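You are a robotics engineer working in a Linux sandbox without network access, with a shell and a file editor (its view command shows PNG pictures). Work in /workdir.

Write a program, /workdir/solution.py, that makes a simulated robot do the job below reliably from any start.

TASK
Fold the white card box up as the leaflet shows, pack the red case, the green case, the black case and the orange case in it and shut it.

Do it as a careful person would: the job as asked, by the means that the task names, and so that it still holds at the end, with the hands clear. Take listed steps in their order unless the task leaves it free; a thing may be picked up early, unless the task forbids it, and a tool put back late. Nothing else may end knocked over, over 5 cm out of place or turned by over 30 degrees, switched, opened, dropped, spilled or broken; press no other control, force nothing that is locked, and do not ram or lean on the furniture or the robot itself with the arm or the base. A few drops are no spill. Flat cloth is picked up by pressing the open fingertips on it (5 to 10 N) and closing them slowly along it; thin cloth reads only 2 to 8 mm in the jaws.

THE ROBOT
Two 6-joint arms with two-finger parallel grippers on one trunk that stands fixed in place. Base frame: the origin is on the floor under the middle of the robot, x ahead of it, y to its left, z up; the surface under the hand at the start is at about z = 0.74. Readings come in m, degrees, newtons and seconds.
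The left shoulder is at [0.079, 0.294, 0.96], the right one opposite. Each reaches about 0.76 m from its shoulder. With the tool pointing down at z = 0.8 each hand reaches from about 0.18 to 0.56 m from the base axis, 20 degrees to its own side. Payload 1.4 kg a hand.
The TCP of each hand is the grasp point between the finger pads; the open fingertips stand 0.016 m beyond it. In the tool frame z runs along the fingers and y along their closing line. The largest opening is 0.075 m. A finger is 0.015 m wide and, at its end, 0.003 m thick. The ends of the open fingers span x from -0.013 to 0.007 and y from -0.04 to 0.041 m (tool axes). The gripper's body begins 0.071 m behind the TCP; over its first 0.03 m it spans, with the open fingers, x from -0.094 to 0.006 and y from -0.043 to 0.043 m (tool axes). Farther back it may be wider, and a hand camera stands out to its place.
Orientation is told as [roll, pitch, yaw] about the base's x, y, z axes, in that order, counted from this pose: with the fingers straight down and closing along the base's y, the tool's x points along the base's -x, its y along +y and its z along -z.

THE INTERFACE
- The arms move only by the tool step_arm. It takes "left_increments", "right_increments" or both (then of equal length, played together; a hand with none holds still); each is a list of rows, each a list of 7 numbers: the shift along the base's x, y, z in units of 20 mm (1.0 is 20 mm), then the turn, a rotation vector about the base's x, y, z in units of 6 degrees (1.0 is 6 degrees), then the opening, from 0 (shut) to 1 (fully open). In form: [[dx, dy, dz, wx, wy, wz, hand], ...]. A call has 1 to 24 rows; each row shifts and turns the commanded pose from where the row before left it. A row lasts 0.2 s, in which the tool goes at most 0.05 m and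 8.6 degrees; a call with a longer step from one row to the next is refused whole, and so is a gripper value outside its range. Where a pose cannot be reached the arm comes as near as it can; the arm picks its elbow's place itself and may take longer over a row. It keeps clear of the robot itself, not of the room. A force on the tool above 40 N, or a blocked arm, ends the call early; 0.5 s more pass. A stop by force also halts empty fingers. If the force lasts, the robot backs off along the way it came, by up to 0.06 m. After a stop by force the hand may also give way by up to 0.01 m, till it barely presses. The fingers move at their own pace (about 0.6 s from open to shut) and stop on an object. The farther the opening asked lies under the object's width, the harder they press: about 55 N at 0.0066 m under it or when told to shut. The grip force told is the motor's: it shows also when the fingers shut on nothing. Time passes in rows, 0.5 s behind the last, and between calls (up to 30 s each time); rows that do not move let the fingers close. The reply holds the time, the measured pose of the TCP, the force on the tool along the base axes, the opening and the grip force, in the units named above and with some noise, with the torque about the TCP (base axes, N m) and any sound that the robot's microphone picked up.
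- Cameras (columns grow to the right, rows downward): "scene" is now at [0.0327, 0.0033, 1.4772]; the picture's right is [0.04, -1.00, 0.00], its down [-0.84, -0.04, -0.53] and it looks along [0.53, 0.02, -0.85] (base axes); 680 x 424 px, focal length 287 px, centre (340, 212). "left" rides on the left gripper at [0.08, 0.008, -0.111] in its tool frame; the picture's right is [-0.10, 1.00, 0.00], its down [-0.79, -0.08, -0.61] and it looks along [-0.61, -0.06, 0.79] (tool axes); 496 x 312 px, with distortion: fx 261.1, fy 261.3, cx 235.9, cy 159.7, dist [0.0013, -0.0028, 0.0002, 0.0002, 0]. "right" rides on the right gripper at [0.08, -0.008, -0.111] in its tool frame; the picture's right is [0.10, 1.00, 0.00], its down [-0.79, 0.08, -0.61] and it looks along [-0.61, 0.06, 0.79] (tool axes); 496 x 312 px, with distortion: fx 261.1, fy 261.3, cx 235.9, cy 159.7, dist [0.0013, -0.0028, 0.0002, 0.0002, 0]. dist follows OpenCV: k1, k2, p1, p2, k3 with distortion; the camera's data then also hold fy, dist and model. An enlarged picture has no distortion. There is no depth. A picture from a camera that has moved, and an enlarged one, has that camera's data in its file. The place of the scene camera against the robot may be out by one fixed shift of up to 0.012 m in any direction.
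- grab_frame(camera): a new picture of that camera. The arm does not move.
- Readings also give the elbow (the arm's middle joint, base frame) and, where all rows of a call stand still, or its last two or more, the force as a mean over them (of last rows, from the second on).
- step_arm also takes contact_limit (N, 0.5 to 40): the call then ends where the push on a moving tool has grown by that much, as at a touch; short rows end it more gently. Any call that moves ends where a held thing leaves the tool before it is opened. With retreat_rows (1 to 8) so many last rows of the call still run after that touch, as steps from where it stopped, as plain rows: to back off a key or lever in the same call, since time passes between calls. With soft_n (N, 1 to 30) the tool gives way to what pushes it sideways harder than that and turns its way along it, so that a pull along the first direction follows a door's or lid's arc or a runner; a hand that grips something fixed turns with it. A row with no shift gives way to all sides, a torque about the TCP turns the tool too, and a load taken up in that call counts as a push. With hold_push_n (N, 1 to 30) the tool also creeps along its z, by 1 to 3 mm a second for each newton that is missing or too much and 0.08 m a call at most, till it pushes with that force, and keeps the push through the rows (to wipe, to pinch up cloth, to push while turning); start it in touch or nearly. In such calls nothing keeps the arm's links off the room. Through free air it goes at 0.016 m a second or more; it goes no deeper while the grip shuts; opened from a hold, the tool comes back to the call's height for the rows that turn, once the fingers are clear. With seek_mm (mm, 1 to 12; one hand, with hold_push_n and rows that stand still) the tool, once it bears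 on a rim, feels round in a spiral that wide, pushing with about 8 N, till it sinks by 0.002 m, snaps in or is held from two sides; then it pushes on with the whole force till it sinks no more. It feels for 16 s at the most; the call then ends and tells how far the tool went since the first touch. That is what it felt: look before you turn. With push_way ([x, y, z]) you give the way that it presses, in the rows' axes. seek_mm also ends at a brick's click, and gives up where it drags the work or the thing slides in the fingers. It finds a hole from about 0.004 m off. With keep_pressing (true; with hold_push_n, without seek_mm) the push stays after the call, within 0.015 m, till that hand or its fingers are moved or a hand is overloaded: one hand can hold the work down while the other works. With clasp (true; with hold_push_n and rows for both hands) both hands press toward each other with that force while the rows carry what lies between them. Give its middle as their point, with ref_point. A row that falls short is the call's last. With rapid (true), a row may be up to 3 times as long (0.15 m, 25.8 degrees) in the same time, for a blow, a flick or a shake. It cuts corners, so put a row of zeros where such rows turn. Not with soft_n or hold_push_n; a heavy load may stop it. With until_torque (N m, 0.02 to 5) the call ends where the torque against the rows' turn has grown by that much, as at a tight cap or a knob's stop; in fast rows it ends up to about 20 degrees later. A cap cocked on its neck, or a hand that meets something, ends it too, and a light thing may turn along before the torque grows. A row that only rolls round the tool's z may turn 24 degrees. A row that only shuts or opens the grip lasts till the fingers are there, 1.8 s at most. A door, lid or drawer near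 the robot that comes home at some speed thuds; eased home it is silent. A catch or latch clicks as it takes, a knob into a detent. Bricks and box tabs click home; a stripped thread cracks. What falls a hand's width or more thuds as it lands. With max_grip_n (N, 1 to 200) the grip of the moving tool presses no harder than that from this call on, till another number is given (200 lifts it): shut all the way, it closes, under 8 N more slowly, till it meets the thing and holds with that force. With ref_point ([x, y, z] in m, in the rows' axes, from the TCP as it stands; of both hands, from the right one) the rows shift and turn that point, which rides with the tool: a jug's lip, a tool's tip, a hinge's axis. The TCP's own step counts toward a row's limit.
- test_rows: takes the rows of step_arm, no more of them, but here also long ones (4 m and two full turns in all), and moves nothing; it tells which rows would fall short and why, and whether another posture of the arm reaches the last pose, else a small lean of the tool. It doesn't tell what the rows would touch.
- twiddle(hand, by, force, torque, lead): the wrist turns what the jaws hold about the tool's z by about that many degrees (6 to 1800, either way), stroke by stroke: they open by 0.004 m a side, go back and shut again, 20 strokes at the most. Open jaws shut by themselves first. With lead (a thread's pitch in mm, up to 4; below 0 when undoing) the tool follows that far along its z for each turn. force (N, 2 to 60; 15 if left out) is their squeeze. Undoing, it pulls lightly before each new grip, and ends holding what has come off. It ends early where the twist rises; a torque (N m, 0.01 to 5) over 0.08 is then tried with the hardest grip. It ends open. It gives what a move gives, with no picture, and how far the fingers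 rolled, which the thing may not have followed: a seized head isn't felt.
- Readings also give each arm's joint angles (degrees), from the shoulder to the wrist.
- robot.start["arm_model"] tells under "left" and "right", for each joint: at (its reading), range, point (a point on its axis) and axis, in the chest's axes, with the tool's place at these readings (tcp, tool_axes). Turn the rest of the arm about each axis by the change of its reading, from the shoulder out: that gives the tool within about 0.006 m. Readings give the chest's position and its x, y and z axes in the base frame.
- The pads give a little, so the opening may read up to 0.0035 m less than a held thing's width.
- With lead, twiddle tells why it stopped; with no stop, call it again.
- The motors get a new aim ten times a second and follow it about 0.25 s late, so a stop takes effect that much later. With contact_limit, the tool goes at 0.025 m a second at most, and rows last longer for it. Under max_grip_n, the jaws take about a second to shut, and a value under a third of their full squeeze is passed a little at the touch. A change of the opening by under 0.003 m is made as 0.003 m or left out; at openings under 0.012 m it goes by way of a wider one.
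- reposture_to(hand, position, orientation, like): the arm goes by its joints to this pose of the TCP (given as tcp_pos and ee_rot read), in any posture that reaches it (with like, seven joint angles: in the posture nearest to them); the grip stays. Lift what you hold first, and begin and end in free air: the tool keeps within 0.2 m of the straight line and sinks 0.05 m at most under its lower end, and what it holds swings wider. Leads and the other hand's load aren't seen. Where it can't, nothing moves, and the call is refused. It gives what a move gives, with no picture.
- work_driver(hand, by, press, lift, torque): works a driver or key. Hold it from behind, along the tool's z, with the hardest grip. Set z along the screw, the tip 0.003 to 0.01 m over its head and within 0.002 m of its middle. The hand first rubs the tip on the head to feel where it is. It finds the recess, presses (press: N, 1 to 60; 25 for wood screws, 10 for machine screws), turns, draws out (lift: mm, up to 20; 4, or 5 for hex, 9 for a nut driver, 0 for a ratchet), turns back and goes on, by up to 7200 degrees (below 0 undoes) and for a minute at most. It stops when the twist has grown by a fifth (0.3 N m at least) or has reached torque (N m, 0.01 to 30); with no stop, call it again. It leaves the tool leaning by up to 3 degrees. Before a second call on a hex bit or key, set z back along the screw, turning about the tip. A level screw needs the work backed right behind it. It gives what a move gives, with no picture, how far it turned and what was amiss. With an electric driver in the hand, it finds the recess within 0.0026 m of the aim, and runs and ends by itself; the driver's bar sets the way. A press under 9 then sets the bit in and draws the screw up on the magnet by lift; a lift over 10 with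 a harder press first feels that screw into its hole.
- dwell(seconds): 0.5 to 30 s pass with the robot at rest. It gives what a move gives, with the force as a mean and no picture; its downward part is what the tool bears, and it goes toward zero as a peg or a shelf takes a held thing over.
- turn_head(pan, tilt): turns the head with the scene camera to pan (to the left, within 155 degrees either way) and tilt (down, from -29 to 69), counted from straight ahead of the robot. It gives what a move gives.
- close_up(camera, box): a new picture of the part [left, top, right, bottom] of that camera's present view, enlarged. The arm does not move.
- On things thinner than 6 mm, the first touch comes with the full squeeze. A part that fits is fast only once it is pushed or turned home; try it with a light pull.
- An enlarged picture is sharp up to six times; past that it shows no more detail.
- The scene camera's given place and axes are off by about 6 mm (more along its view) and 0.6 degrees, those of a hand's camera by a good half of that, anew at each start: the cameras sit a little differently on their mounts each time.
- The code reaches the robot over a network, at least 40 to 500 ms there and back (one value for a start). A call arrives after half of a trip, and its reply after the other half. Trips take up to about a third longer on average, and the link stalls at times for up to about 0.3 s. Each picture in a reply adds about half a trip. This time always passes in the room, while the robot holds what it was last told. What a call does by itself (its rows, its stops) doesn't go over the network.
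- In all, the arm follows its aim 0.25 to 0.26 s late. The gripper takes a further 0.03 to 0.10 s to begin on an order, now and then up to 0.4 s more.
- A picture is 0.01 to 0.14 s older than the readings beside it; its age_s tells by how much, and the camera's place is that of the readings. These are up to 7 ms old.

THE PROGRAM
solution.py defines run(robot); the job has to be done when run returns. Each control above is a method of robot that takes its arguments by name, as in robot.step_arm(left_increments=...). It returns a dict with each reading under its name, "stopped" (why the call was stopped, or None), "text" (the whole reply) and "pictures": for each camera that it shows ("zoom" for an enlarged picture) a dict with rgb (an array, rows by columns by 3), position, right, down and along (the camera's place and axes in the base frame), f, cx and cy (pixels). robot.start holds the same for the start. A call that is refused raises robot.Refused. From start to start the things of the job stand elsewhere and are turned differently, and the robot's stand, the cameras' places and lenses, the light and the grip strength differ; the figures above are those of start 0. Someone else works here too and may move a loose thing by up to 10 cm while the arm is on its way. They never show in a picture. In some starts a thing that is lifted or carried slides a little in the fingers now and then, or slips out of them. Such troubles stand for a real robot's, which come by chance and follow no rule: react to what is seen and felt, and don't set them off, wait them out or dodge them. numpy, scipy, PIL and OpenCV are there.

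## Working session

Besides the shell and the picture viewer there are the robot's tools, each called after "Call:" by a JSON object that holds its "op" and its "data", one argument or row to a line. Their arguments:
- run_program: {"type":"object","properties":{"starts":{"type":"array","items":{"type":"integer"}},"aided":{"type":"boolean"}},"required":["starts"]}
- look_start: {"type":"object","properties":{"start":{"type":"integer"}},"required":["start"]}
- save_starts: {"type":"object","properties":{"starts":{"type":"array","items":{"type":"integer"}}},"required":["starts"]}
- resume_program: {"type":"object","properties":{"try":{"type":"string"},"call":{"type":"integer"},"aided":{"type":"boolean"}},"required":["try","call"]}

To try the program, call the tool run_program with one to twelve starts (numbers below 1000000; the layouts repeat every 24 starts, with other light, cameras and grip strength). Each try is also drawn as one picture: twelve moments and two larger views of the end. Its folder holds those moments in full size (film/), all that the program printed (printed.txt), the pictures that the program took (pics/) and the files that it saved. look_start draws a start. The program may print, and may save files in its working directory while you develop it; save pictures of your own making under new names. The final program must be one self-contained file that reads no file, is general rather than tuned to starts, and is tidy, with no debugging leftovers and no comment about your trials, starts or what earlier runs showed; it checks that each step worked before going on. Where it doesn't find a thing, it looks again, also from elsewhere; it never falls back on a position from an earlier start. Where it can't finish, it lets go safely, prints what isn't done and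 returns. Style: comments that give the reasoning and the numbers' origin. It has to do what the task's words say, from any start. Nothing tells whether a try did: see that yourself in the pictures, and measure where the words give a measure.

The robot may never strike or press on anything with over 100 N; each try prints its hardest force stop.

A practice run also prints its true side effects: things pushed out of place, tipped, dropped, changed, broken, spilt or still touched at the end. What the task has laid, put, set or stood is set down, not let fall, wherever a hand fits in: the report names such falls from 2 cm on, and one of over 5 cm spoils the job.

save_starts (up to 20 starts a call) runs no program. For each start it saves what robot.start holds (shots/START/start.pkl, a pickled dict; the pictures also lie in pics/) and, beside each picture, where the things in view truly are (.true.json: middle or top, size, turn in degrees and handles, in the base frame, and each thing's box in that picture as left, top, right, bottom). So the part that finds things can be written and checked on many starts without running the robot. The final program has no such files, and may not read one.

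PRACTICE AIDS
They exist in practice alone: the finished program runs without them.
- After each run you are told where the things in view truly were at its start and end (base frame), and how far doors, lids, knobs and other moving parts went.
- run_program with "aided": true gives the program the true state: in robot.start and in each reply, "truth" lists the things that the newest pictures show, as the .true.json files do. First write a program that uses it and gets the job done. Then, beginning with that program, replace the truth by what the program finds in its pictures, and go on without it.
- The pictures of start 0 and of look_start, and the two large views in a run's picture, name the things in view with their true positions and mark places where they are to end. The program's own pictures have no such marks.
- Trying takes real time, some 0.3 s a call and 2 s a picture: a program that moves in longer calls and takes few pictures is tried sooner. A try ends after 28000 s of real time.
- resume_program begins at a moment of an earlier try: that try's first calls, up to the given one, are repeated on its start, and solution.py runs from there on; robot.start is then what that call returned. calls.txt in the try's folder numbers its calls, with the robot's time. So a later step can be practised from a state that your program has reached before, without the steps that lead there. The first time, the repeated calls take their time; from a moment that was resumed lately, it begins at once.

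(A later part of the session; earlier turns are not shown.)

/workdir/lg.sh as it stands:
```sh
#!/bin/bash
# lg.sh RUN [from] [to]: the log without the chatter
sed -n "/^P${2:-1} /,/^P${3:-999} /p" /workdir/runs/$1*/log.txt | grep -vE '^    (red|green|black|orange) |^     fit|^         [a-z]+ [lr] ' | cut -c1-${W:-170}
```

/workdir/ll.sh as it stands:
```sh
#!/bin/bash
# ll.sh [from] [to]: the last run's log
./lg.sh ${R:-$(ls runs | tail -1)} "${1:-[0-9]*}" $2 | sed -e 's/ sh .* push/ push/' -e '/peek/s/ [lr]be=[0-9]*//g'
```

```bash
cd /workdir && R=113_start1 ./ll.sh 15 19 | cut -c1-200 | head -120
```

```text
P15 call 522 t 984 cpu 42: ['left wing'] 0
  plan 0.0177 left {'flip': 1, 'lean': 0}
  check 0.0
     lw l [38.  1.] miss [  3. -10.  -2.] push [-13.4   1.4] gap 44.7
     lw l [37.  3.] miss [  3. -10.  -2.] push [-13.5   1.6] gap 45.0
     lw l [38.  3.] miss [  4. -10.  -2.] push [-13.6   1.8] gap 44.7
     lw l [37.  4.] miss [  4. -10.  -3.] push [-13.6   2. ] gap 45.0
     lw l [38.  4.] miss [  4. -10.  -2.] push [-13.6   2.4] gap 45.0
     lw l [37.  5.] miss [  4. -11.  -2.] push [-13.6   2.8] gap 45.0
     lw l [38.  5.] miss [  4. -11.  -2.] push [-13.6   3.1] gap 45.0
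     lw l [37.  5.] miss [  4. -11.  -2.] push [-13.6   3.5] gap 45.0
     lw l [37.  5.] miss [  4. -11.  -2.] push [-13.6   3.8] gap 45.0
     lw l [38.  6.] miss [  4. -11.  -1.] push [-13.6   4.1] gap 45.0
     lw l [37.  2.] miss [  2. -11.  -1.] push [-13.4   1.4] gap 45.0
     lw l [37.  3.] miss [  3. -11.  -2.] push [-13.5   1.4] gap 45.0
     lw l [36.  4.] miss [  2. -10.  -2.] push [-13.6   1.6] gap 45.0
     lw l [36.  5.] miss [  2. -11.  -2.] push [-13.6   1.5] gap 45.0
     lw l [36.  5.] miss [  2. -11.  -3.] push [-13.6   1.4] gap 45.0
     lw l [36.  6.] miss [  2. -11.  -2.] push [-13.6   1.9] gap 44.7
     lw l [36.  7.] miss [  3. -11.  -2.] push [-13.6   1.8] gap 44.7
     lw l [36.  7.] miss [  3. -11.  -3.] push [-13.6   1.8] gap 44.7
     lw l [35.  8.] miss [  2. -11.  -2.] push [-13.6   2.3] gap 45.0
     lw l [35.  9.] miss [  2. -11.  -2.] push [-13.6   2.6] gap 45.0
     lw l [35. 10.] miss [  3. -11.  -1.] push [-13.6   2.5] gap 45.0
STOP stopped in row 1 (left hand): the arm was blocked; the commanded pose is now the measured one
   near [(2, 2, 24), (2, 3, 54), (3, 2, 59)] [array([173.,  53.,  33.]), array([141., -41.,  12.])]
!! Trying again: a move was cut short: stopped in row 1 (left hand): the arm was blocked; the commanded pose is now the measured one
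   realigned left [ 0. -1.  1.] [-0.18  0.09 -0.19 -0.02 -0.23  0.03]
   realigned right [-2. -1.  1.] [ 0.26 -0.27  1.32 -0.78  0.59  0.2 ]
 s17 (0.4228, 0.0256, 89.4) [-0.2  0.6  0.4] [0. 0.] fw=90 wt=90 iw=90 ls=90 lfe=90 lbe=92 lw=2 rs=90 rfe=90 rbe=93 rw=96
P16 call 577 t 1078 cpu 45: ['left wing'] 1
  plan 0.0218 left {'flip': 1, 'lean': 0}
  check 0.0
     lw l [40.  1.] miss [ 6. -9. -3.] push [-13.4   1.4] gap 45.7
     lw l [40.  1.] miss [ 6. -9. -4.] push [-13.4   1.8] gap 45.7
     lw l [40.  1.] miss [ 6. -9. -3.] push [-13.4   2.5] gap 46.0
     lw l [39.  1.] miss [ 5. -9. -3.] push [-13.4   3.1] gap 46.0
     lw l [39.  1.] miss [ 5. -9. -3.] push [-13.5   3.6] gap 46.0
     lw l [40.  2.] miss [ 5. -9. -2.] push [-13.5   4.2] gap 46.0
     lw l [39.  3.] miss [  5. -10.  -3.] push [-13.5   4.6] gap 46.0
     lw l [39.  4.] miss [  5. -10.  -2.] push [-13.6   4.9] gap 46.0
     lw l [39.  5.] miss [  5. -10.  -2.] push [-13.6   5. ] gap 46.0
     lw l [39.  6.] miss [  5. -10.  -1.] push [-13.6   5.4] gap 46.0
     lw l [36.  1.] miss [  2. -10.  -2.] push [-13.4   1.4] gap 45.7
     lw l [36.  1.] miss [  2. -10.  -3.] push [-13.5   1.7] gap 46.0
     lw l [36.  1.] miss [  2. -10.  -3.] push [-13.5   2.2] gap 46.0
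     lw l [36.  1.] miss [  2. -10.  -3.] push [-13.5   2.8] gap 45.7
     lw l [36.  1.] miss [  2. -10.  -3.] push [-13.5   3.4] gap 46.0
     lw l [36.  1.] miss [  2. -10.  -3.] push [-13.5   4. ] gap 46.0
     lw l [36.  2.] miss [  2. -11.  -3.] push [-13.5   4.5] gap 46.0
     lw l [36.  3.] miss [  2. -11.  -2.] push [-13.5   4.9] gap 46.0
     lw l [36.  5.] miss [  2. -11.  -2.] push [-13.6   5. ] gap 46.0
     lw l [35.  5.] miss [  2. -11.  -3.] push [-13.6   4.7] gap 46.0
     lw l [35.  7.] miss [  2. -11.  -0.] push [-13.6   5. ] gap 46.0
     lw l [35.  8.] miss [  2. -11.  -2.] push [-13.6   4.1] gap 46.0
     lw l [35.  9.] miss [  2. -11.  -2.] push [-13.6   4.3] gap 46.0
     lw l [34.  9.] miss [  2. -11.  -3.] push [-13.6   4.2] gap 46.0
     lw l [34.  9.] miss [  2. -11.  -3.] push [-13.6   4.7] gap 46.0
     lw l [-23.   2.] miss [-1. -2. -2.] push [-2.9 -8.8] gap 44.5
 s18 (0.4256, 0.0250, 88.6) [-0.4  1.   0.6] [0. 0.] fw=90 wt=90 iw=90 ls=90 lfe=90 lbe=92 lw=3/1 rs=90 rfe=90 rbe=93 rw=95
P17 call 637 t 1183 cpu 47: ['left wing'] 2
  plan 0.0248 left {'flip': 1, 'lean': 0}
  check 0.0
     lw l [38.  1.] miss [  4. -10.  -3.] push [-13.4   1.4] gap 45.7
     lw l [38.  2.] miss [  4. -10.  -2.] push [-13.4   1.8] gap 46.0
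     lw l [38.  2.] miss [  4. -10.  -3.] push [-13.5   2.1] gap 46.0
     lw l [38.  2.] miss [  4. -11.  -3.] push [-13.5   2.7] gap 46.0
     lw l [38.  2.] miss [  4. -10.  -3.] push [-13.5   3.2] gap 46.0
     lw l [38.  3.] miss [  4. -11.  -3.] push [-13.5   3.8] gap 46.0
     lw l [37.  4.] miss [  3. -11.  -2.] push [-13.6   4.2] gap 46.0
     lw l [37.  4.] miss [  3. -11.  -3.] push [-13.6   4.3] gap 46.0
     lw l [37.  5.] miss [  4. -11.  -2.] push [-13.6   4.8] gap 46.0
     lw l [37.  5.] miss [  3. -11.  -1.] push [-13.6   5.1] gap 46.0
     lw l [37.  5.] miss [  3. -11.  -1.] push [-13.6   5.4] gap 46.0
     lw l [37.  5.] miss [  3. -11.  -1.] push [-13.6   5.7] gap 46.0
     lw l [37.  6.] miss [  3. -11.  -1.] push [-13.6   5.9] gap 46.0
     lw l [35.  1.] miss [  0. -10.  -2.] push [-13.4   1.4] gap 46.0
     lw l [35.  2.] miss [  0. -10.  -2.] push [-13.5   1.7] gap 46.0
     lw l [35.  3.] miss [  1. -10.  -3.] push [-13.5   2. ] gap 46.0
     lw l [34.  2.] miss [  0. -10.  -3.] push [-13.6   2.4] gap 46.0
     lw l [35.  3.] miss [  1. -10.  -3.] push [-13.6   3. ] gap 46.0
     lw l [34.  3.] miss [  1. -10.  -3.] push [-13.6   3.3] gap 46.0
     lw l [34.  4.] miss [  1. -10.  -2.] push [-13.6   3.8] gap 46.0
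     lw l [34.  5.] miss [  0. -10.  -2.] push [-13.6   3.9] gap 46.0
     lw l [34.  6.] miss [  1. -10.  -2.] push [-13.6   4.1] gap 46.0
     lw l [34.  6.] miss [  1. -10.  -3.] push [-13.6   4. ] gap 46.0
     lw l [34.  6.] miss [  0. -10.  -2.] push [-13.6   4.5] gap 46.0
     lw l [34.  8.] miss [  0. -10.  -1.] push [-13.6   4.7] gap 46.0
     lw l [33.  8.] miss [  0. -10.  -3.] push [-13.6   4.3] gap 46.0
     lw l [33.  9.] miss [  0. -10.  -2.] push [-13.6   4.6] gap 46.0
     lw l [33. 10.] miss [  0. -10.  -2.] push [-13.5   4.7] gap 46.0
     lw l [-76.  63.] miss [-100.    9.   52.] push [-11.9   4.5] gap 44.5
 s19 (0.4298, 0.0230, 86.6) [-0.2  1.  -0.4] [0. 0.] fw=90 wt=90 iw=90 ls=90 lfe=90 lbe=92 lw=40 rs=90 rfe=90 rbe=93 rw=95
P18 call 714 t 1311 cpu 50: ['left wing'] 3
  plan 0.0261 left {'flip': 1, 'lean': 0}
  check 0.0
     lw l [-16.   4.] miss [ 6. -0. -1.] push [-2.9 -8.8] gap 44.7
 s20 (0.4296, 0.0226, 86.5) [-0.4  0.6 -0.5] [0. 0.] fw=90 wt=90 iw=90 ls=90 lfe=90 lbe=92 lw=98 rs=90 rfe=90 rbe=92 rw=96
P19 call 752 t 1387 cpu 52: ['flap'] 0
P15 call 552 t 820 cpu 48: ['flap'] 0
       left hand would fall short: row 22 (row 22: the arm would meet the other arm; short by 0.006 m and 1.0 degrees; another posture of the arm reaches the last pose)
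       left hand would fall short: row 22 (row 22: the arm would meet the other arm; short by 0.006 m and 1.0 degrees; another posture of the arm reaches the last pose)
  plan 0.0272 left {'flip': 1, 'lean': 0}
  check 0.0
     flap l [35.  6.] miss [ 1. -1.  3.] push [-16.3   2.5] gap 46.2
     flap l [35.  4.] miss [ 1. -5.  0.] push [-16.3   2.5] gap 46.2
     flap l [35.  8.] miss [ 1. -5.  1.] push [-16.7   1.9] gap 46.2
     flap l [34. 10.] miss [ 1. -4. -1.] push [-16.8  -0.5] gap 46.2
     flap l [34. 10.] miss [ 1. -4. -3.] push [-16.7  -1.3] gap 46.2
     flap l [34. 10.] miss [ 1. -4. -3.] push [-16.7  -0.8] gap 46.2
     flap l [34. 11.] miss [ 1. -4. -2.] push [-16.7  -0.4] gap 46.2
     flap l [33. 13.] miss [ 0. -4. -0.] push [-16.7  -0.2] gap 46.2
     flap l [32. 16.] miss [ 0. -4.  0.] push [-16.5  -1.3] gap 46.2
     flap l [ 0. 28.] miss [-9. -2.  5.] push [-6.4 -0.1] gap 45.3
 s18 (0.4361, 0.0171, 77.1) [0.1 0.1 0.1] [0. 0.] fw=90 wt=90 iw=90 flap=42/47 ls=90 lfe=90 lbe=90 lw=93 rs=90 rfe=90 rbe=90 rw=95
P16 call 599 t 880 cpu 50: ['red'] 0
    share 0.96
    fit red  (0.6114, 0.3084, 5.7) 0.1
   seen red [1.1 1.2]
    share 0.97
```

```bash
cd /workdir && cat src/h_fold.py src/g_plan.py
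```

```text
# ---------------------------------------------------------------- folding a panel up from the table
# A crease springs back to about 0.6 x (its farthest bend - 12 degrees), so sides and wings are
# bent as far as they go. The flap is bent to 90 only: it has to point down into the box later.

def fold_recipe(name):
    """Spots for the holding hand (box frame), its force, and the angle to bend to."""
    away = -np.sign(PANELS[name][1][1])
    if "side" in name:
        return [(0, 0.035 * away), (0, 0.01 * away)], 22, 133
    if "wing" in name:
        return [(0.135, 0.03 * away), (0.135, 0), (0.17, 0.03 * away)], 22, 176
    if name == "flap":
        return [(0.13, 0), (0.13, 0.04), (0.13, -0.04)], 22, 90
    return [(0.02, 0), (0.02, 0.02), (0.02, -0.02), (0.03, 0)], 16, 78


class Crease:
    """Waypoints for one finger's inner face at a crease, in the upright plane across it.

    flip picks the finger, and lean tilts the hand along the crease. r is the distance outward
    from the crease and z the height above the table.
    """

    def __init__(self, box, name, hand, flip, lean, along=0.0):
        _, middle, out, outline = PANELS[name]
        self.name, self.hand, self.flip, self.lean, self.along = name, hand, flip, lean, along
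        self.site = Frame(*box(middle)[:2], box.yaw + np.arctan2(out[1], out[0]))
        self.length = max(((PANELS[n][3] - middle) @ out).max() for n in family(name))
        # Force at the edge that makes the crease yield: it takes 1.2 N m for each metre of its length.
        self.lift = 1.2 * np.ptp(outline @ np.cross([0, 0, 1], out)) / self.length
        # Friction on the edge gives half of the press; the holding hand stands 16 N.
        self.press = min(3.8 * self.lift, 16)
        self.table, self.shift, self.rest = 0.0, 0.0, 0.0   # what touching has told of z and r; the angle at rest

    def at(self, r, z, push=(0, 0), tilt=9, gap=0.045):
        R = self.site.R @ rot_y(rad(tilt)) @ rot_x(rad(-self.flip * self.lean)) @ from_angles(0, 0, -90 * self.flip)
        return tool_at(self.site(r + self.shift, self.along, z + self.table), R, gap, self.flip, self.site.R @ [push[0], 0, push[1]])

    def finger(self, arm):
        """r and z of the working fingertip."""
        p, R = arm.pose()
        r, _, z = self.site.local(2 * p - tool_at(p, R, arm.goal.gap, self.flip).p)
        return r - self.shift, z - self.table

    def strain(self, angle):
        """The share of its full resistance that the crease gives at an angle."""
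        return np.clip((angle - self.rest) / (0.7 * self.rest + 14), 0, 1)

    def edge(self, angle, depth, press):
        """The fingertip depth below the panel's edge, pressing toward the crease and lifting by friction."""
        c, s = np.cos(rad(angle)), np.sin(rad(angle))
        lift = self.lift * (self.strain(angle) if self.rest else min(1, 0.5 + angle / 20)) * (1 - angle / 500)
        return self.at(self.length * c + CARD / 2 * s - 0.1 * depth, self.length * s - depth, (-press * c - lift * s, -press * s + lift * c))

    def down(self, angle, effort=1.0):
        """The fingertip on the panel's outer face, pushing about square to it.

        The push leans toward the crease while the panel is upright, so that the finger gets a
        deeper hold, and away from it later, so that the finger doesn't slide off backward.
        """
        c, s = np.cos(rad(angle)), np.sin(rad(angle))
        force, reach = effort * self.lift / 0.66, 0.66 * self.length
        inward = np.interp(angle, [90, 120, 160], [0.25, 0, -0.25])
        return self.at(reach * c + CARD / 2 * s, reach * s + CARD / 2 * (1 - c), force * np.array([-s - inward * c, c - inward * s]))

    def work(self, top):
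        """The key poses of the fold."""
        ways = [self.at(self.length + 0.012, 0), self.edge(25, 0, self.press), self.edge(min(top, 90), 0.012, 0)]
        if self.name == "front wall":
            return ways + [self.at(0.046, 0.01, tilt=-17), self.at(0.013, 0.047, tilt=0), self.at(0.006, 0.025, tilt=0)]
        return ways + [self.down(min(top, 150))]


class Folder(Hands):
    """One hand holds the card down, and a finger of the other folds a panel."""

    def plan_fold(self, name):
        spots, force, top = fold_recipe(name)
        points, tools = self.obstacles(family(name)), []
        for hand, flip, lean in product(HANDS, (1, -1), (0, 12, 24, -12, -24)):
            crease = Crease(self.box, name, hand, flip, lean)
            work = crease.work(top)
            margin = min(self.room(hand, work, points), 0.012, self.on_table(crease.site(crease.length + 0.012, 0, 0)))
            tools.append((margin * (1 - abs(lean) / 50), crease, work))
        return self.team_up(tools, lambda hand: self.holds(hand, spots, force))

    def fold(self, plan):
        crease = plan.tool
        self.take_hold(plan)
        self.bend(crease, self.loosen(crease), fold_recipe(crease.name)[2])
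        self.let_go(other(crease.hand))

    def reach_edge(self, crease, angle, depth):
        """Bring the fingertip to the edge of a panel that stands at this angle; a flat one along the table."""
        hand = crease.hand
        r, z = crease.length * np.cos(rad(angle)), crease.length * np.sin(rad(angle)) - depth
        down = 0 if angle else -6
        self.move({hand: [crease.at(r + 0.012, z), crease.at(r + 0.010, z, (0, down))]}, step=0.005)
        if down:
            crease.table += crease.finger(self.arm[hand])[1]
        self.move({hand: crease.at(r, z, (-1 + 0.5 * down, down))}, step=0.004)

    def pry(self, crease, top):
        """Lift a flat panel's edge by friction to top degrees, and ease it down again; gives the angle reached."""
        hand, length, angle, aim, more = crease.hand, crease.length, 0.0, 0.0, 0.0
        self.reach_edge(crease, 0, 0)
        self.move({hand: crease.at(length, 0, (-crease.press, -6))})
        for _ in range(15):
            aim = np.clip(angle + 5, aim, top + 2)
            way = crease.edge(aim, 0, crease.press)
            way.push[2] += more
            self.move({hand: way})
            self.trace(crease)  #dev
            r, z = crease.finger(self.arm[hand])
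            if r < length - 0.025:
                raise Trouble(f"the finger slipped off the {crease.name}")
            angle = deg(np.arcsin(min(z / length, 1)))
            if angle > top:
                break
            more -= SOFTEST * self.arm[hand].miss()[2]
        self.move({hand: [crease.edge(3, 0, 0.7 * crease.press), crease.at(length + 0.010, 0.003)]}, step=0.004)
        self.peek(crease.name)  #dev
        return angle

    def loosen(self, crease):
        """Pry a flat panel far enough that a gap of 5 mm or more stays under its edge; gives its angle then."""
        if crease.length * np.sin(rad(self.angles[crease.name])) > 0.012:
            return self.angles[crease.name]
        # A first small lift leaves half a millimetre, which lets the finger in deeper. It then holds
        # up to a slope of 30 degrees. The front wall's three creases share that bend and keep little of it.
        if crease.name == "front wall":
            self.pry(crease, 13)
            self.pry(crease, 27)
            return 4.5
        self.pry(crease, 9)
        return max(0.6 * (self.pry(crease, 25) - 13), 7)

    def bend(self, crease, start, top):
        """Get under the raised edge, push the panel on to top degrees, and ease it back.

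        Let go at once, the panel snaps back and loses some of its set.
        """
        hand, length = crease.hand, crease.length
        depth = min(length * np.sin(rad(start)) - 0.001, 0.35 * length)
        crease.rest = start

        def lifting(angle):
            return crease.edge(angle, depth, crease.lift * np.interp(angle, [20, 60], [1.5, 0.3]))

        self.reach_edge(crease, start, depth)
        if start < 25:
            self.move({hand: lifting(start)}, step=0.004)
            crease.shift += np.clip(crease.finger(self.arm[hand])[0] - length * np.cos(rad(start + 5)), -0.006, 0.006)
        ways = [lifting(a) for a in np.arange(start, 60, 8.0)]
        ways += [crease.down(a, crease.strain(a) * np.interp(a, [85, 115], [0.85, 1]))
                 for a in np.linspace(max(start, 80), min(top, 164), 9)]
        self.crease = crease  #dev
        if self.follow(hand, dense(ways, 0.004)) and top > 164:
            self.move({hand: crease.down(top, 1.7)}, step=0.0015)
        self.trace(crease); self.peek(crease.name)  #dev
        r, z = crease.finger(self.arm[hand])
        reached = min(deg(np.arctan2(z, r)) % 360, top)
        crease.rest = 0.6 * (reached - 12)
        self.move({hand: [crease.down(a, 0.8 * crease.strain(a)) for a in np.linspace(reached - 10, max(crease.rest - 20, 10), 6)]}, step=0.003)


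# ---------------------------------------------------------------- keeping clear

NOTHING = np.zeros((0, 3))
# Balls along the upper arm, forearm and wrist: shares of the six joints' points, then the radius.
LINK_BALLS = np.array([[0, .4, .6, 0, 0, 0, .04], [0, 0, 1, 0, 0, 0, .05], [0, 0, .8, .2, 0, 0, .04],
                       [0, 0, .6, .4, 0, 0, .04], [0, 0, .4, .6, 0, 0, .045], [0, 0, .2, .8, 0, 0, .055],
                       [0, 0, 0, 1, 0, 0, .055], [0, 0, 0, .5, .5, 0, .055], [0, 0, 0, 0, 1, 0, .055]])
# One hand's tool and its key waypoints, the other hand's hold, and the flight that takes both there.
Plan = namedtuple("Plan", "tool work hold paths")


def other(hand):
    return HANDS[hand == "left"]


def apart(a, b):
    """The least distance between two sets of balls."""
    return (np.linalg.norm(a[0][:, :, None] - b[0][:, None], axis=3) - a[1][:, None] - b[1]).min()


def finger_room(way, points):
    """About how far the nearest of these points is from the hand, by the gripper's given sizes."""
    if len(points) == 0:
        return 1.0
    x, y, z = ((points - way.p) @ way.R).T
    y, back = abs(y) - way.gap / 2, -z
    thickness = np.interp(back, [0, 0.028, 0.08], [0.002, 0.007, 0.025])
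    finger = np.max([z, x - 0.007, (-0.005 - back - x) * 0.7, -0.09 - x, y - thickness, -y], axis=0)
    body = np.max([0.085 - back, x - 0.01, -0.096 - x, y - 0.04], axis=0)
    camera = np.linalg.norm(np.c_[x - 0.08, y + way.gap / 2, z + 0.127], axis=1) - 0.026
    return min(finger.min(), body.min(), camera.min())


def tool_at(point, R, gap=0.0, finger=0, push=(0, 0, 0)):
    """The waypoint that puts the lowest corner of a fingertip (0: of both, shut) at a point."""
    corner = np.array([-0.006 * np.clip(R[2, 0] / 0.1, -1, 1), finger * gap / 2, 0])
    return Way(point - R @ corner, R, gap, push)


def best_of(options):
    """The rest of the option whose first entry, a score, is highest and above zero."""
    score, *choice = max(options, key=lambda option: option[0], default=(0,))
    if score <= 0:
        raise Trouble("there is no room for the hands")
    return choice


class Hands(Eyes):
    """Moves from place to place, and the hold on the box."""

    def __init__(self, robot):
        super().__init__(robot)
        self.box, self.angles, self.cases, self.around = None, dict.fromkeys(PANELS, 0.0), {}, None
        self.walls = dict.fromkeys(HANDS, 0.45)     # how far the room is free on each side; till seen, just the arms' own width
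        self.wary = 0.0     # margin added for a place that the box has yet to be brought to

    def balls(self, hand, *ways):
        """Centres and radii of balls round the arm at these waypoints, the fingers' ends left out.

        There are two sets of centres: the true pose, and the command, which lies beyond it under
        a push. The robot's own check for self-contact goes by the command.
        """
        arm, true, told, radii = self.arm[hand], [], [], []
        for way in ways:
            g = way.gap * 500
            on_tool = np.array([(-45, 0, -112, 50), (-45, 0, -150, 38), (80, 0, -127, 24), (35, 0, -125, 14)] + [
                ball for s in (1, -1) for ball in
                [(-10, s * (g + 3), -25, 16), (-22, s * (g + 8), -55, 28), (-40, s * (g + 8), -95, 32)]]) / 1000
            q = arm.joints(way.p, way.R)
            for found, angles, shift in ((true, q + arm.offset, arm.shift), (told, q + bending(hand, q, way.push), 0)):
                joints, _, p, R = chain(hand, angles)
                found.append(np.vstack([p + on_tool[:, :3] @ R.T, LINK_BALLS[:, :6] @ joints]) + shift)
            radii.append(np.r_[on_tool[:, 3], LINK_BALLS[:, 6]])
        return np.array([np.vstack(true), np.vstack(told)]), np.concatenate(radii)

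    def room(self, hand, ways, points=NOTHING):
        """The least margin (m) to joint limits, the robot's plate, the table, the wall and these points."""
        least = min(self.arm[hand].spare(w.p, w.R) - 2 for w in ways) * 0.002
        for way in ways:
            if least < self.wary:
                break
            centres, radii = self.balls(hand, way)
            plate = np.hypot(np.maximum(centres[..., 0] - 0.155, 0), np.maximum(centres[..., 2] - 0.895, 0)) - radii
            table = (centres[0, :, 2] - radii)[:4] - TABLE - 0.025
            least = min(least, plate.min(), table.min(), self.off_wall(hand, centres, radii), finger_room(way, points) + self.wary)
        return least - self.wary

    def off_wall(self, hand, centres, radii):
        return self.walls[hand] - 0.025 - (centres[0, :, 1] * SIDE[hand] + radii).max()

    def berth(self, hand):
        """Where a hand waits, out of the head camera's way."""
        return Way((0.27, min(0.4, self.walls[hand] - 0.12) * SIDE[hand], 0.93), DOWN, self.arm[hand].goal.gap)

    def obstacles(self, leave=(), changes={}):
        """Points on what stands up of the box, and on the other things near it."""
        near = self.around.points[np.linalg.norm(self.around.points - self.box.origin, axis=1) < 0.42]
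        return np.vstack([self.box(standing_edges({**self.angles, **changes}, leave)), near])

    def swing(self, hand, a, b):
        """Waypoints from a to b with the joints turning evenly."""
        arm = self.arm[hand]
        qa, qb = arm.joints(a.p, a.R), arm.joints(b.p, b.R)
        if qa is None or qb is None:
            return [b]
        count = int(deg(abs(qb - qa).max()) / 4) + 1
        ways = []
        for t in np.arange(1, count + 1) / count:
            p, R = arm.true(qa + t * (qb - qa))
            p[2] = max(p[2], a.p[2] + t * (b.p[2] - a.p[2]))
            ways.append(self.drawn_in(hand, Way(p, R, a.gap + t * (b.gap - a.gap))))
        return ways

    def drawn_in(self, hand, way):
        """The waypoint, brought nearer to the shoulder if the arm is too short for it, and kept off the wall."""
        arm, inward = self.arm[hand], unit([0.06 - way.p[0], 0.3 * SIDE[hand] - way.p[1], 0])
        for near in (way.moved(k * 0.005 * inward) for k in range(24)):
            if arm.spare(near.p, near.R) > 1:
                clear = near.moved(0, min(self.off_wall(hand, *self.balls(hand, near)), 0) * SIDE[hand], 0)
                return clear if arm.spare(clear.p, clear.R) > 1 else near
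        return way

    def raised(self, hand, way):
        """The same pose, above the box and the other things."""
        height = TABLE + max(0.085, standing_edges(self.angles)[:, 2].max(initial=0) + 0.035)
        return self.drawn_in(hand, way.moved(0, 0, max(height - way.p[2], 0)))

    def routes(self, hand, start, end):
        """Ways up, across and down: direct, drawn aside, and by the parking place."""
        first, last = self.raised(hand, start), self.raised(hand, end)
        aside = [self.raised(hand, w.moved(0, 0.06 * SIDE[hand], 0)) for w in (first, last)]
        for stops in ([], aside, [self.berth(hand)]):
            if all(self.arm[hand].spare(w.p, w.R) > 0 for w in stops):
                across = [w for a, b in zip([first] + stops, stops + [last]) for w in self.swing(hand, a, b)]
                yield [first] + across + [end.moved(0, 0, 0)]

    def flights(self, ends):
        """Paths that take one hand or both to their waypoints, together or in turn: the roomiest first."""
        options = {h: self.routes(h, self.arm[h].goal, ends[h]) if h in ends else [[self.arm[h].goal]] for h in HANDS}
        options = [[(route, [self.balls(h, w) for w in route], min([self.room(h, [w]) for w in route[1:-2:2]] + [0.0]))
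                    for route in routes if all(self.arm[h].joints(w.p, w.R) is not None for w in route)]
                   for h, routes in options.items()]
        found = []
        for (left, left_balls, left_room), (right, right_balls, right_room) in product(*options):
            n, m = len(left), len(right)
            orders = [(np.linspace(0, n - 1, max(n, m)).round(), np.linspace(0, m - 1, max(n, m)).round()),
                      (np.arange(n + m - 1), np.arange(n + m - 1) - n + 1), (np.arange(n + m - 1) - m + 1, np.arange(n + m - 1))]
            for i, k in orders[:3 if len(ends) == 2 else 1]:
                i, k = np.clip(i, 0, n - 1).astype(int), np.clip(k, 0, m - 1).astype(int)
                gaps = [apart(left_balls[a], right_balls[b]) for a, b in zip(i[::2], k[::2])]
                tight = np.sum(np.maximum(0.05 - np.array(gaps), 0) ** 2)
                paths = {"left": [left[a] for a in i], "right": [right[b] for b in k]}
                found.append((10 * tight - left_room - right_room + 2e-4 * len(i), {h: paths[h] for h in ends}))
        return [paths for _, paths in sorted(found, key=lambda option: option[0])]

    def allowed(self, paths, then):
        """Ask the robot whether it would pass through these poses, each hand a little nearer to the other."""
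        rows = {}
        try:
            for h, path in paths.items():
                count = min(len(path), 24 - len(then.get(h, [])))
                ways = [path[i] for i in np.linspace(0, len(path) - 1, count).round().astype(int)] + then.get(h, [])
                rows[h + "_increments"] = self.arm[h].trial_rows(ways, [0, -(0.003 + self.wary) * SIDE[h] * bool(then), 0])
            text = self.robot.test_rows(**rows)["text"]
        except (self.robot.Refused, Trouble) as refusal:
            text = f"fall short: {refusal}"
        if "fall short" in text: log('      ', text[:200].replace('\n', ' '))  #dev
        return "fall short" not in text

    def flight(self, ends, then={}, tries=8):
        """The first of the flights that the robot allows, along with the work that is to follow; or None."""
        return next((paths for paths in self.flights(ends)[:tries] if self.allowed(paths, then)), None)

    def fly(self, ends):
        paths = self.flight(ends)
        if paths is None:
            raise Trouble("there is no free way for the arms")
        self.travel(paths)

    def reach(self, options):
        """Fly to the start of the best of these options (score, hand, waypoints) that the robot allows."""
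        for score, hand, ways in sorted(options, key=lambda option: -option[0])[:12]:
            paths = self.flight({hand: ways[0]}, {hand: ways}, 2) if score > 0 else None
            if paths:
                self.travel(paths)
                return hand, ways
        raise Trouble("there is no room for the hands")

    def park(self, hands=HANDS):
        """Out of the way. If no flight is free, the hands rise by what a swing may sink, and swing there."""
        ends = {h: self.berth(h) for h in hands}
        away = {h: end for h, end in ends.items() if np.linalg.norm(self.arm[h].goal.p - end.p) > 0.02}
        paths = away and self.flight(away)
        if paths:
            self.travel(paths)
        for h in [] if paths else away:
            self.adrift.add(h)
            with suppress(Trouble):
                self.move({h: self.drawn_in(h, self.raised(h, self.arm[h].goal).moved(0, 0, 0.05))})
        for h in 2 * list(hands):   # one hand may have to clear the way for the other
            if h in self.adrift and self.arm[h].pose()[0][2] > TABLE + 0.08:
                self.swing_to(h, ends[h])

    def holds(self, hand, spots, force, points=None):
        """Poses for pressing on one of these spots of the card, each with its margin and a cost."""
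        points = self.obstacles() if points is None else points
        for (rank, spot), yaw, roll, pitch in product(enumerate(spots), range(-120, 121, 30), (-35, -20, 0, 20, 35), (-25, -12, 0, 15)):
            way = tool_at(self.box(*spot, CARD), from_angles(roll, pitch, yaw), push=(0, 0, -force))
            yield min(self.room(hand, [way], points), self.on_table(way.p)), 2e-5 * np.hypot(roll, pitch) + 0.001 * rank, way

    def presses(self, holds):
        """Either hand's holds as options (score, hand, waypoints) for a press on its own."""
        return [(min(margin, 0.01) / (1 + 100 * cost), hand, [way.moved(0, 0, 0.012), way]) for hand in HANDS for margin, cost, way in holds(hand)]

    def on_table(self, point):
        return point[0] - self.around.front - 0.012 - self.wary

    def team_up(self, tools, holds):
        """Join the best tools (score, tool, work) of each hand with the other hand's holds that keep clear of the work."""
        options = []
        for hand in HANDS:
            best = sorted((option for option in tools if option[0] > 0 and option[1].hand == hand), key=lambda option: -option[0])[:2]
            usable = [(margin, cost, way, self.balls(other(hand), way)) for margin, cost, way in holds(other(hand)) if margin > 0] if best else []
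            for score, tool, work in best:
                busy, pairs = self.balls(hand, *work), []
                for margin, cost, way, there in usable:
                    gap = apart(there, busy) - self.wary
                    if gap > 0:
                        pairs.append((score + min(margin, gap, 0.015) + 0.05 * min(gap, 0.05) - cost, tool, work, way))
                options += sorted(pairs, key=lambda option: -option[0])[:3]
        return self.confirm(options)

    def confirm(self, options):
        """The best of the options (score, tool, work, hold) that the robot itself would go through."""
        for score, tool, work, hold in sorted(options, key=lambda option: -option[0])[:8]:
            ends = {tool.hand: work[0].moved(0, 0, 0.01), other(tool.hand): hold.moved(0, 0, 0.012)}
            paths = self.flight(ends, {tool.hand: work, other(tool.hand): [hold] * len(work)}, 2)
            if paths:
                log('  plan', round(score, 4), tool.hand, {k: v for k, v in vars(tool).items() if k in ('flip', 'lean', 'pitch')})  #dev
                return Plan(tool, work, hold, paths)
        raise Trouble("there is no room for the hands")

    def check_box(self):
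        """Has the box stayed where it was seen? If not, the table shows inside its outline."""
        view = self.look_at(self.box(extent(self.angles)))
        showing = Sight(view).misfit(self.box, self.angles)[0]
        log('  check', round(showing, 2))  #dev
        if showing > 1.5:
            raise Moved("the box has been moved")

    def take_hold(self, plan):
        """Both hands to the work; one then presses the box on the table with its shut fingers."""
        hand = other(plan.tool.hand)
        self.travel(plan.paths)
        self.settle([hand])
        self.check_box()
        self.move({hand: [plan.hold.moved(0, 0, 0), plan.hold]}, step=0.005)

    def let_go(self, hand):
        self.move({hand: [Way(), self.arm[hand].goal.moved(0, 0, 0.01)]})
```

```bash
cd /workdir && ls runs/113_start1/ | grep -v ck_ | head -60 | tr '\n' ' '; cat src/z_dev.py | head -110; cat ll.sh
```

```text
calls.txt film film.png log.txt p01.png p02.png p03.png p04.png p05.png p06.png p07.png p08.png p09.png p10.png p11.png p12.png p13.png p14.png p15.png p16.png p17.png p18.png p19.png p20.png p21.png p22.png p23.png p24.png p25.png p26.png p27.png p28.png pics printed.txt q01.png q02.png q03.png q04.png q05.png q06.png s01.pkl s01.png s02.pkl s02.png s03.pkl s03.png s04.pkl s04.png s05.pkl s05.png s06.pkl s06.png s07.pkl s07.png s08.pkl s08.png s09.pkl s09.png s10.pkl s10.png 
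import pickle, glob, sys, time
from PIL import Image
np.set_printoptions(precision=2, suppress=True, linewidth=200)
PEEK = ()
class Tap:
    def __init__(s, robot, n=0):
        s._r = robot; s.n = n; s.start = robot.start; s.Refused = robot.Refused; s.truth = robot.start.get('truth'); s.t = 0
    def __getattr__(s, name):
        f = getattr(s._r, name)
        def g(**k):
            s.n += 1
            r = f(**k)
            if r.get('pictures'): s.truth = r.get('truth')
            s.t = r.get('time', s.t)
            for line in r.get('text', '').split('\n'):
                if 'heard' in line or 'click' in line: log('   <<', s.n, name, line[:100])
            return r
        return g
def checkpoint(j, name):
    d = {k: v for k, v in j.__dict__.items() if k not in ('robot', 'crease', 'reply')}
    pickle.dump((j.robot.n, plainify(d)), open(f'ck_{name}.pkl', 'wb'))
def plainify(o):
    if type(o).__name__ in ('Arm', 'Way', 'Frame', 'Case', 'View', 'Surroundings'): return {'__c': type(o).__name__, 'd': plainify({k: v for k, v in o.__dict__.items() if k != 'smooth'})}
    if type(o) is dict: return {k: plainify(v) for k, v in o.items()}
    if isinstance(o, (list, tuple)): return type(o)(plainify(v) for v in o)
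    return o
def revive(o):
    if type(o) is dict and '__c' in o:
        c = globals()[o['__c']]; x = c.__new__(c); x.__dict__.update(revive(o['d']))
        if o['__c'] == 'View': x.smooth = cv2.GaussianBlur(x.rgb.astype(np.float32), (0, 0), 0.7)
        if o['__c'] == 'Frame': x.__dict__.setdefault('base', 0.)
        return x
    if type(o) is dict: return {k: revive(v) for k, v in o.items()}
    if isinstance(o, (list, tuple)): return type(o)(revive(v) for v in o)
    return o
def restore(robot, run, name):
    n, d = pickle.load(open(glob.glob(f'/workdir/runs/{run}*/ck_{name}.pkl')[0], 'rb'))
    j = Job.__new__(Job); j.robot = Tap(robot, n); j.__dict__.update(revive(d)); j.__dict__.setdefault('table_colour', {c: 255 * TABLE_COLOUR for c in HANDS + ('scene',)}); j.__dict__.setdefault('adrift', set()); j.__dict__.setdefault('clicked', j.angles['front wall'] == 90)
    j.cases = {k: c if isinstance(c, Case) else Case(c.x, c.y, c.yaw, c.base) for k, c in j.cases.items()}
    for a in j.arm.values(): a.__dict__.setdefault('laden', False)
    if 'walls' not in j.__dict__: j.walls = table_ends(j.overview)
    log('walls', j.walls)
    return j
def snap(j, what):
    j.q = getattr(j, 'q', 0) + 1
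    Image.fromarray((j.look(what) if isinstance(what, str) else j.look_at(what, 20)).rgb).save(f'q{j.q:02d}.png')
TRUE = {n: 'white card box ' + n.replace('wing', 'lid wing').replace('flap', 'lid flap') for n in PANELS}
def true_box(t):
    b = [o for o in t if o['name'] == 'white card box'][0]
    yaw = rad(b['yaw'] + 90); P = []; Q = []
    for n in ('left side', 'right side', 'front wall', 'back wall'):
        for o in t:
            if o['name'] == TRUE[n]: P.append(PANELS[n][1][:2]); Q.append(o['pivot'][:2])
    P = np.array(P + [[0, 0]]); Q = np.array(Q + [b['centre'][:2]])
    f = least_squares(lambda x: np.r_[(P @ rot_z(x[2])[:2, :2].T + x[:2] - Q).ravel(), (x[2] - yaw) * .06], [*b['centre'][:2], yaw]).x
    return Frame(*f), b['tilt']
def short(n): return ''.join(w[0] for w in n.split()) if ' ' in n else n
def true_angles(j): return {n: o['now'] for n in PANELS for o in j.robot.truth or [] if o['name'] == TRUE[n] and 'now' in o}
def log(*a):
    with open('log.txt', 'a') as f: print(*a, file=f)
def trace(j, c, level=1):
    if level == 2: c = j.crease
    a = j.arm[c.hand]
    log('    ' * level, short(c.name), c.hand[0], (np.array(c.finger(a)) * 1000).round(), 'miss', (a.miss() @ c.site.R * 1000).round(), 'sh', round(c.shift * 1000, 1), round(c.table * 1000, 1), 'push', (a.goal.push @ c.site.R)[::2].round(1), 'gap', round(a.gap * 1000, 1))
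def peek(j, name):
    if PEEK is not True and not any(p in name for p in PEEK): return
    j.k = getattr(j, 'k', 0) + 1
    v = j.look_at(j.box(PANELS[name][1] + np.array([[.07, .07, 0], [-.07, -.07, .05]])), 0); Image.fromarray(v.rgb).save(f'p{j.k:02d}.png')
    log('        peek', j.k, ' '.join(f"{short(n)}={a:.0f}" for n, a in true_angles(j).items() if abs(a) > .5))
Body.peek = peek; Body.trace = trace
def keep(j, v, box, angles, *misfit):
    j.s = getattr(j, 's', 0) + 1
    Image.fromarray(v.rgb).save(f's{j.s:02d}.png')
    pickle.dump(plainify(dict(view=v, box=box, angles=angles, truth=j.robot.truth, prior=(j.box, j.guesses(), sorted(j.loose)))), open(f's{j.s:02d}.pkl', 'wb'))
    t = true_angles(j); e = ''
    if any(o['name'] == 'white card box' for o in j.robot.truth or []):
        b = true_box(j.robot.truth)[0]; e = np.array([(box.x - b.x) * 1000, (box.y - b.y) * 1000, deg(wrap(box.yaw - b.yaw))]).round(1)
    log(f' s{j.s}', box, e, np.round(misfit, 2), ' '.join(f"{short(n)}={angles[n]:.0f}" + (f"/{t[n]:.0f}" if n in t and abs(t[n] - angles[n]) > 2.5 else '') for n in PANELS if angles[n] and n in j.loose or abs(t.get(n, 0) - angles[n]) > 4))
class Stop(Exception): pass
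STOP = None
def report(j, steps):
    j.p = getattr(j, 'p', 0) + 1
    checkpoint(j, j.p)
    log(f'P{j.p} call {j.robot.n} t {j.robot.t:.0f} cpu {time.process_time():.0f}:', steps[:1], j.tries[steps[0]] if steps else '')
    if STOP and STOP(j, steps): raise Stop()
_print = print
def print(*a, **k):
    _print(*a, **k)
    if 'file' not in k: log('!!', *a)
_run = run
def wall(j, tag=''):
    j.look_at(j.box(PANELS['wall top'][1] + np.array([[.05, .05, 0], [-.05, -.05, .05]])), 0)
    t = true_angles(j); a = [t.get(n, np.nan) for n in WALL]
    log('        wall', tag, a, 'edge', round(1000 * folded('inner wall', np.array([[-.1515, 0, 0]]), dict(zip(WALL, a)))[0, 2], 1))
def stop_info(j, stop):
    a, b = (j.balls(h, Way(*j.arm[h].pose(), j.arm[h].gap)) for h in HANDS)
    d = np.linalg.norm(a[0][0][:, None] - b[0][0], axis=2) - a[1][:, None] - b[1]
    log('   near', [(*map(int, np.unravel_index(k, d.shape)), round(d.flat[k] * 1000)) for k in np.argsort(d.ravel())[:3]], [(j.box.local(j.arm[h].pose()[0]) * 1000).round() for h in HANDS])
    if 'blocked' in stop or 'force' in stop:
        snap(j, np.vstack([a[0][0][:10], b[0][0][:10]])); snap(j, 'left'); snap(j, 'right')
#!/bin/bash
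# ll.sh [from] [to]: the last run's log
./lg.sh ${R:-$(ls runs | tail -1)} "${1:-[0-9]*}" $2 | sed -e 's/ sh .* push/ push/' -e '/peek/s/ [lr]be=[0-9]*//g'
```

```bash
cd /workdir && cat src/b_move.py
```

```text
# ---------------------------------------------------------------- motion

STIFFNESS = np.array([80.0, 80, 80, 10, 10, 10])        # N m per radian, from pressing on a table
GIVE = rad([0, 0, 0, 0.8, 0.8, 0.8])                    # per N m: what the wrist gives unread
SOFTEST = 180                                           # N per m, across the tool
FRICTION = rad([0.25, 0.62, 0.40, 0.25, 0.35, 0.35])    # how far a moving joint trails its command


class Way:
    """A waypoint: place and axes of the fingers' end, opening (m), push on the work (N)."""

    def __init__(self, p=None, R=None, gap=None, push=(0, 0, 0)):
        self.p = None if p is None else np.array(p, float)
        self.R, self.gap, self.push = R, gap, np.array(push, float)

    def after(self, last):
        return Way(last.p if self.p is None else self.p, last.R if self.R is None else self.R,
                   last.gap if self.gap is None else self.gap, self.push)

    def toward(self, other, t):
        return Way(self.p + t * (other.p - self.p), turn(t * turn_vector(other.R @ self.R.T)) @ self.R,
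                   self.gap + t * (other.gap - self.gap), self.push + t * (other.push - self.push))

    def moved(self, *shift):
        return Way(self.p + np.ravel(shift), self.R, self.gap)


def dense(ways, step):
    """The same path with its waypoints about step (m) apart."""
    far = np.r_[0, np.cumsum([np.linalg.norm(b.p - a.p) for a, b in zip(ways, ways[1:])])]
    at = np.interp(np.linspace(0, far[-1], int(far[-1] / step) + 2), far, np.arange(len(ways)))
    return [ways[i].toward(ways[i + 1], t - i) for t, i in zip(at, np.minimum(at.astype(int), len(ways) - 2))]


def bending(hand, q, push):
    """How far the command must lie beyond the joints for this push."""
    points, axes, p, _ = chain(hand, q)
    return np.cross(axes, p - points) @ push * (1 / STIFFNESS + GIVE)


class Arm:
    """One arm: where it truly is, and the commands that bring it to a true pose."""

    def __init__(self, hand, reply):
        self.hand = hand
        self.offset = np.zeros(6)      # true joint angles less their readings
        self.shift = np.zeros(3)       # true place of the arm's foot less the nominal one
        self.droop = np.zeros(6)       # readings less commands, apart from friction
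        self.read(reply)
        self.restart(self.told)

    def read(self, reply):
        R = from_angles(*reply[self.hand + "_ee_rot"])
        self.told = (np.array(reply[self.hand + "_tcp_pos"]) + R @ TIP, R)
        self.q = inverse(self.hand, *self.told)
        if self.q is None:
            self.q = rad(np.delete(reply[self.hand + "_joint angles"], 2))
        self.gap = reply[self.hand + "_opening"]
        self.laden = reply[self.hand + "_grip_force"] > 5 and self.gap > 0.014   # wider than any card, so a case
        self.force = np.array(reply[self.hand + "_wrist_force"])  #dev

    def restart(self, command):
        """Go on from where the arm is, with this pose as the robot's present command."""
        q = inverse(self.hand, *command)
        self.command, self.q_command = command, self.q.copy() if q is None else q
        self.q_aim, self.way = self.q.copy(), np.zeros(6)
        self.goal = Way(*self.pose(), min(self.gap, GAP))

    def without(self, rows):
        """The command as it stands if these last rows have not been carried out."""
        p, R = self.command
        tcp = p - R @ TIP
        for row in rows[::-1]:
            tcp, R = tcp - 0.02 * row[:3], turn(-rad(6) * row[3:6]) @ R
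        return tcp + R @ TIP, R

    def true(self, q):
        p, R = forward(self.hand, q + self.offset)
        return p + self.shift, R

    def joints(self, p, R):
        q = inverse(self.hand, p - self.shift, R)
        return None if q is None else q - self.offset

    def spare(self, p, R):
        """Degrees left to the nearest joint limit; a nearly straight elbow counts as one."""
        q = self.joints(p, R)
        return -90.0 if q is None else deg(min((q - LOW).min(), (HIGH - q).min(), q[2] - rad(22)))

    def pose(self):
        torque = STIFFNESS * (self.q - self.q_command - self.droop + self.way * FRICTION)
        return self.true(self.q + sag(self.hand, self.q) + GIVE * torque)

    def reading_for(self, p, R):
        if self.spare(p, R) < -3:
            raise Trouble(f"the {self.hand} hand can't reach {np.round(p, 3)}")
        q = self.joints(p, R)
        return q - sag(self.hand, q + self.offset)

    def row(self, goal):
        """The row that leads on to goal, with friction and the wanted push allowed for."""
        q = self.reading_for(goal.p, goal.R)
        self.way = np.clip(self.way + (q - self.q_aim) / rad(0.15), -1, 1)
        self.q_aim, self.goal = q, goal
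        return self.row_to(q + self.way * FRICTION - self.droop + bending(self.hand, q, goal.push))

    def row_to(self, q):
        self.q_command = np.clip(q, LOW + 0.005, HIGH - 0.005)
        (p0, R0), (p, R) = self.command, forward(self.hand, self.q_command)
        self.command = (p, R)
        shift, spin = (p - R @ TIP) - (p0 - R0 @ TIP), turn_vector(R @ R0.T)
        return [*(shift / 0.02).tolist(), *(deg(spin) / 6).tolist(), float(np.clip(self.goal.gap / GAP, 0, 1))]

    def trial_rows(self, ways, shift):
        """The rows for these waypoints, with nothing changed in the arm's state."""
        twin = copy(self)
        return [twin.row(Way(w.p + shift, w.R, w.gap, w.push)) for w in ways]

    def miss(self):
        return self.pose()[0] - self.goal.p


def number_after(words, text):
    found = re.search(words + r" (\d+\.?\d*)", text)
    return float(found.group(1)) if found else 1.0


class Body:
    """Both arms, moved together along waypoints."""

    def __init__(self, robot):
        self.robot = robot
        self.arm = {h: Arm(h, robot.start) for h in HANDS}
        self.clicked = False    # the front wall's tabs have been heard to go home
        self.adrift = set()     # hands whose command is no longer known exactly

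    def send(self, rows, carrying=False, **options):
        """One row a step for each hand; gives the number of steps done, which is less after a harmless stop."""
        pieces, steps = {h: [] for h in rows}, []
        for i, step in enumerate(np.array(list(rows.values())).swapaxes(0, 1)):
            count = int(max(np.linalg.norm(step[:, :3], axis=1).max() / 2.4, np.linalg.norm(step[:, 3:6], axis=1).max() / 1.4)) + 1
            for h, row in zip(rows, step):
                pieces[h] += [[*(row[:6] / count).tolist(), float(row[6])]] * count
            steps += [i] * count
        size = int(np.ceil(len(steps) / np.ceil(len(steps) / 24)))
        for i in range(0, len(steps), size):
            reply = self.robot.step_arm(**{h + "_increments": r[i:i + size] for h, r in pieces.items()}, **options)
            for arm in self.arm.values():
                arm.read(reply)
            self.clicked |= bool(re.search("heard.*click", reply["text"]))
            stop = reply["stopped"] or "; ".join(re.findall(".*out of reach.*", reply["text"]))
            if stop:
                last = min(i + int(number_after("row", stop)), len(steps)) - 1
                self.take_stop(stop, {h: np.array(r[last:]) for h, r in pieces.items()}, carrying)
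                return steps[last] + ("out of reach" in stop)
        return steps[-1] + 1

    def take_stop(self, stop, left_over, carrying):
        """Follow the robot's command after a call that ended early, and judge whether the move may go on.

        A row that falls short leaves the command where it got to. A little of that does no harm, since
        the command lies well beyond the work to make the soft arm push. Any other stop sets both hands'
        commands to the poses that are read. Card that slides between the fingers makes such a stop, as
        a lost load does, and does no harm either.
        """
        log("STOP", stop[:150]); stop_info(self, stop)  #dev
        if "out of reach" in stop:
            short = number_after("short by", stop)
            for h, rows in left_over.items():
                rows[0] *= min(short / (0.02 * np.linalg.norm(rows[0, :3]) + 1e-6), 1) * (f"{h} hand" in stop)
                self.arm[h].restart(self.arm[h].without(rows))
            harmless = short <= 0.012
        else:
            for arm in self.arm.values():
                arm.restart(arm.told)
            harmless = "left the tool" in stop and not carrying
        self.adrift = set(HANDS)
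        if not harmless:
            raise Trouble(f"a move was cut short: {stop}")

    def swing_to(self, hand, way):
        """Let the robot find its own way through free air. Unlike rows, which are relative, this sets the command anew."""
        arm = copy(self.arm[hand])
        arm.row(way)
        p, R = arm.command
        with suppress(self.robot.Refused):
            arm.read(self.robot.reposture_to(
                hand=hand, position=(p - R @ TIP).tolist(), orientation=Rotation.from_matrix(R @ DOWN).as_euler("xyz", True).tolist(),
                like=np.insert(deg(arm.q_command), 2, 0).tolist()))
            self.arm[hand] = arm
            self.adrift.discard(hand)
            log('   realigned', hand, (arm.miss() * 1000).round(), deg(arm.droop))  #dev

    def move(self, paths, step=0.015, spin=5.0, rest=0, **options):
        """Straight lines through each hand's waypoints, step (m) and spin (degrees) a row at most."""
        paths = {h: [p] if isinstance(p, Way) else p for h, p in paths.items()}
        last = {h: self.arm[h].goal for h in paths}
        goals = {h: [] for h in paths}
        for i in range(max(map(len, paths.values()))):
            ends = {h: p[i].after(last[h]) if i < len(p) else last[h] for h, p in paths.items()}
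            count = max(max(np.linalg.norm(e.p - last[h].p) / step,
                            deg(np.linalg.norm(turn_vector(e.R @ last[h].R.T))) / spin,
                            np.linalg.norm(e.push - last[h].push) / 3,
                            abs(e.gap - last[h].gap) / 0.025, 1) for h, e in ends.items())
            count = int(np.ceil(count - 1e-6))
            for h, e in ends.items():
                goals[h] += [last[h].toward(e, (k + 1) / count) for k in range(count)]
            last = ends
        for h in paths:
            for g in goals[h]:
                self.arm[h].reading_for(g.p, g.R)
        goals = {h: g + g[-1:] * rest for h, g in goals.items()}
        ends = {h: last.get(h, self.arm[h].goal) for h in HANDS}
        for _ in range(12):
            done = self.send({h: [self.arm[h].row(g) for g in ways] for h, ways in goals.items()}, **options)
            count = max(map(len, goals.values())) - done
            if count == 0:
                for h in goals:
                    self.arm[h].goal = ends[h]
                return
            goals = {h: goals[h][done:] if h in goals else [ends[h]] * count for h in HANDS}
        raise Trouble("a move was cut short again and again")

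    def travel(self, paths, **options):
        """A brisk move through free air; the miss at its end tells how the arm droops."""
        self.move(paths, step=0.03, spin=6.0, **options)
        for h in paths:
            arm = self.arm[h]
            arm.droop += 0.35 * np.clip(arm.q - arm.q_aim, -0.03, 0.03)

    def follow(self, hand, ways, most=2.2, backing=None):
        """Creep along close waypoints against a load that is known only roughly.

        Each step aims just beyond where the finger has got to, and its lag or lead corrects the
        push, so the soft arm never winds up far enough to shoot ahead.
        """
        arm, places = self.arm[hand], np.array([w.p for w in ways])
        ahead = [unit(d) for d in np.gradient(places, axis=0)]
        expected = [max(w.push @ d, 1.0) for w, d in zip(ways, ahead)]
        here, more = 0, 0.0
        self.move({hand: ways[0]}, step=0.004)
        for _ in range(2 * len(ways) + 10):
            way, direction, size = ways[here + 1], ahead[here + 1], expected[here + 1]
            extra = np.r_[direction[:2], min(direction[2], 0.55 * np.hypot(*direction[:2]))]   # friction lifts no more than that
            goals = {hand: Way(way.p, way.R, way.gap, way.push + more * (extra / (extra @ direction) if more > 0 else direction))}
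            if backing:
                goals.update(backing(goals[hand]))
            self.move(goals)
            self.trace(hand, 2)  #dev
            more = max(more - SOFTEST * arm.miss() @ direction, -size)
            distance = np.linalg.norm(places - arm.pose()[0], axis=1)
            here = distance.argmin()
            if here == len(ways) - 1:
                return True
            if distance[here] > 0.014 or more + size > most * max(expected):
                break
        return False

    def settle(self, hands, within=0.0015, tries=3):
        """Take up what is left of the miss, in free air."""
        for _ in range(tries):
            rows = {}
            for h in hands:
                arm = self.arm[h]
                if np.linalg.norm(arm.miss()) > within:
                    error = arm.q_aim - arm.q
                    way = np.where(abs(error) > rad(0.2), np.sign(error), arm.way)
                    q = arm.q_command + np.where(way * arm.way < 0, (way - arm.way) * FRICTION * 0.8, 0)
                    arm.way = way
                    rows[h] = [arm.row_to(q + np.where(abs(error) > rad(0.12), 0.8 * error, 0))]
            if not rows:
                return
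            self.send(rows)
```

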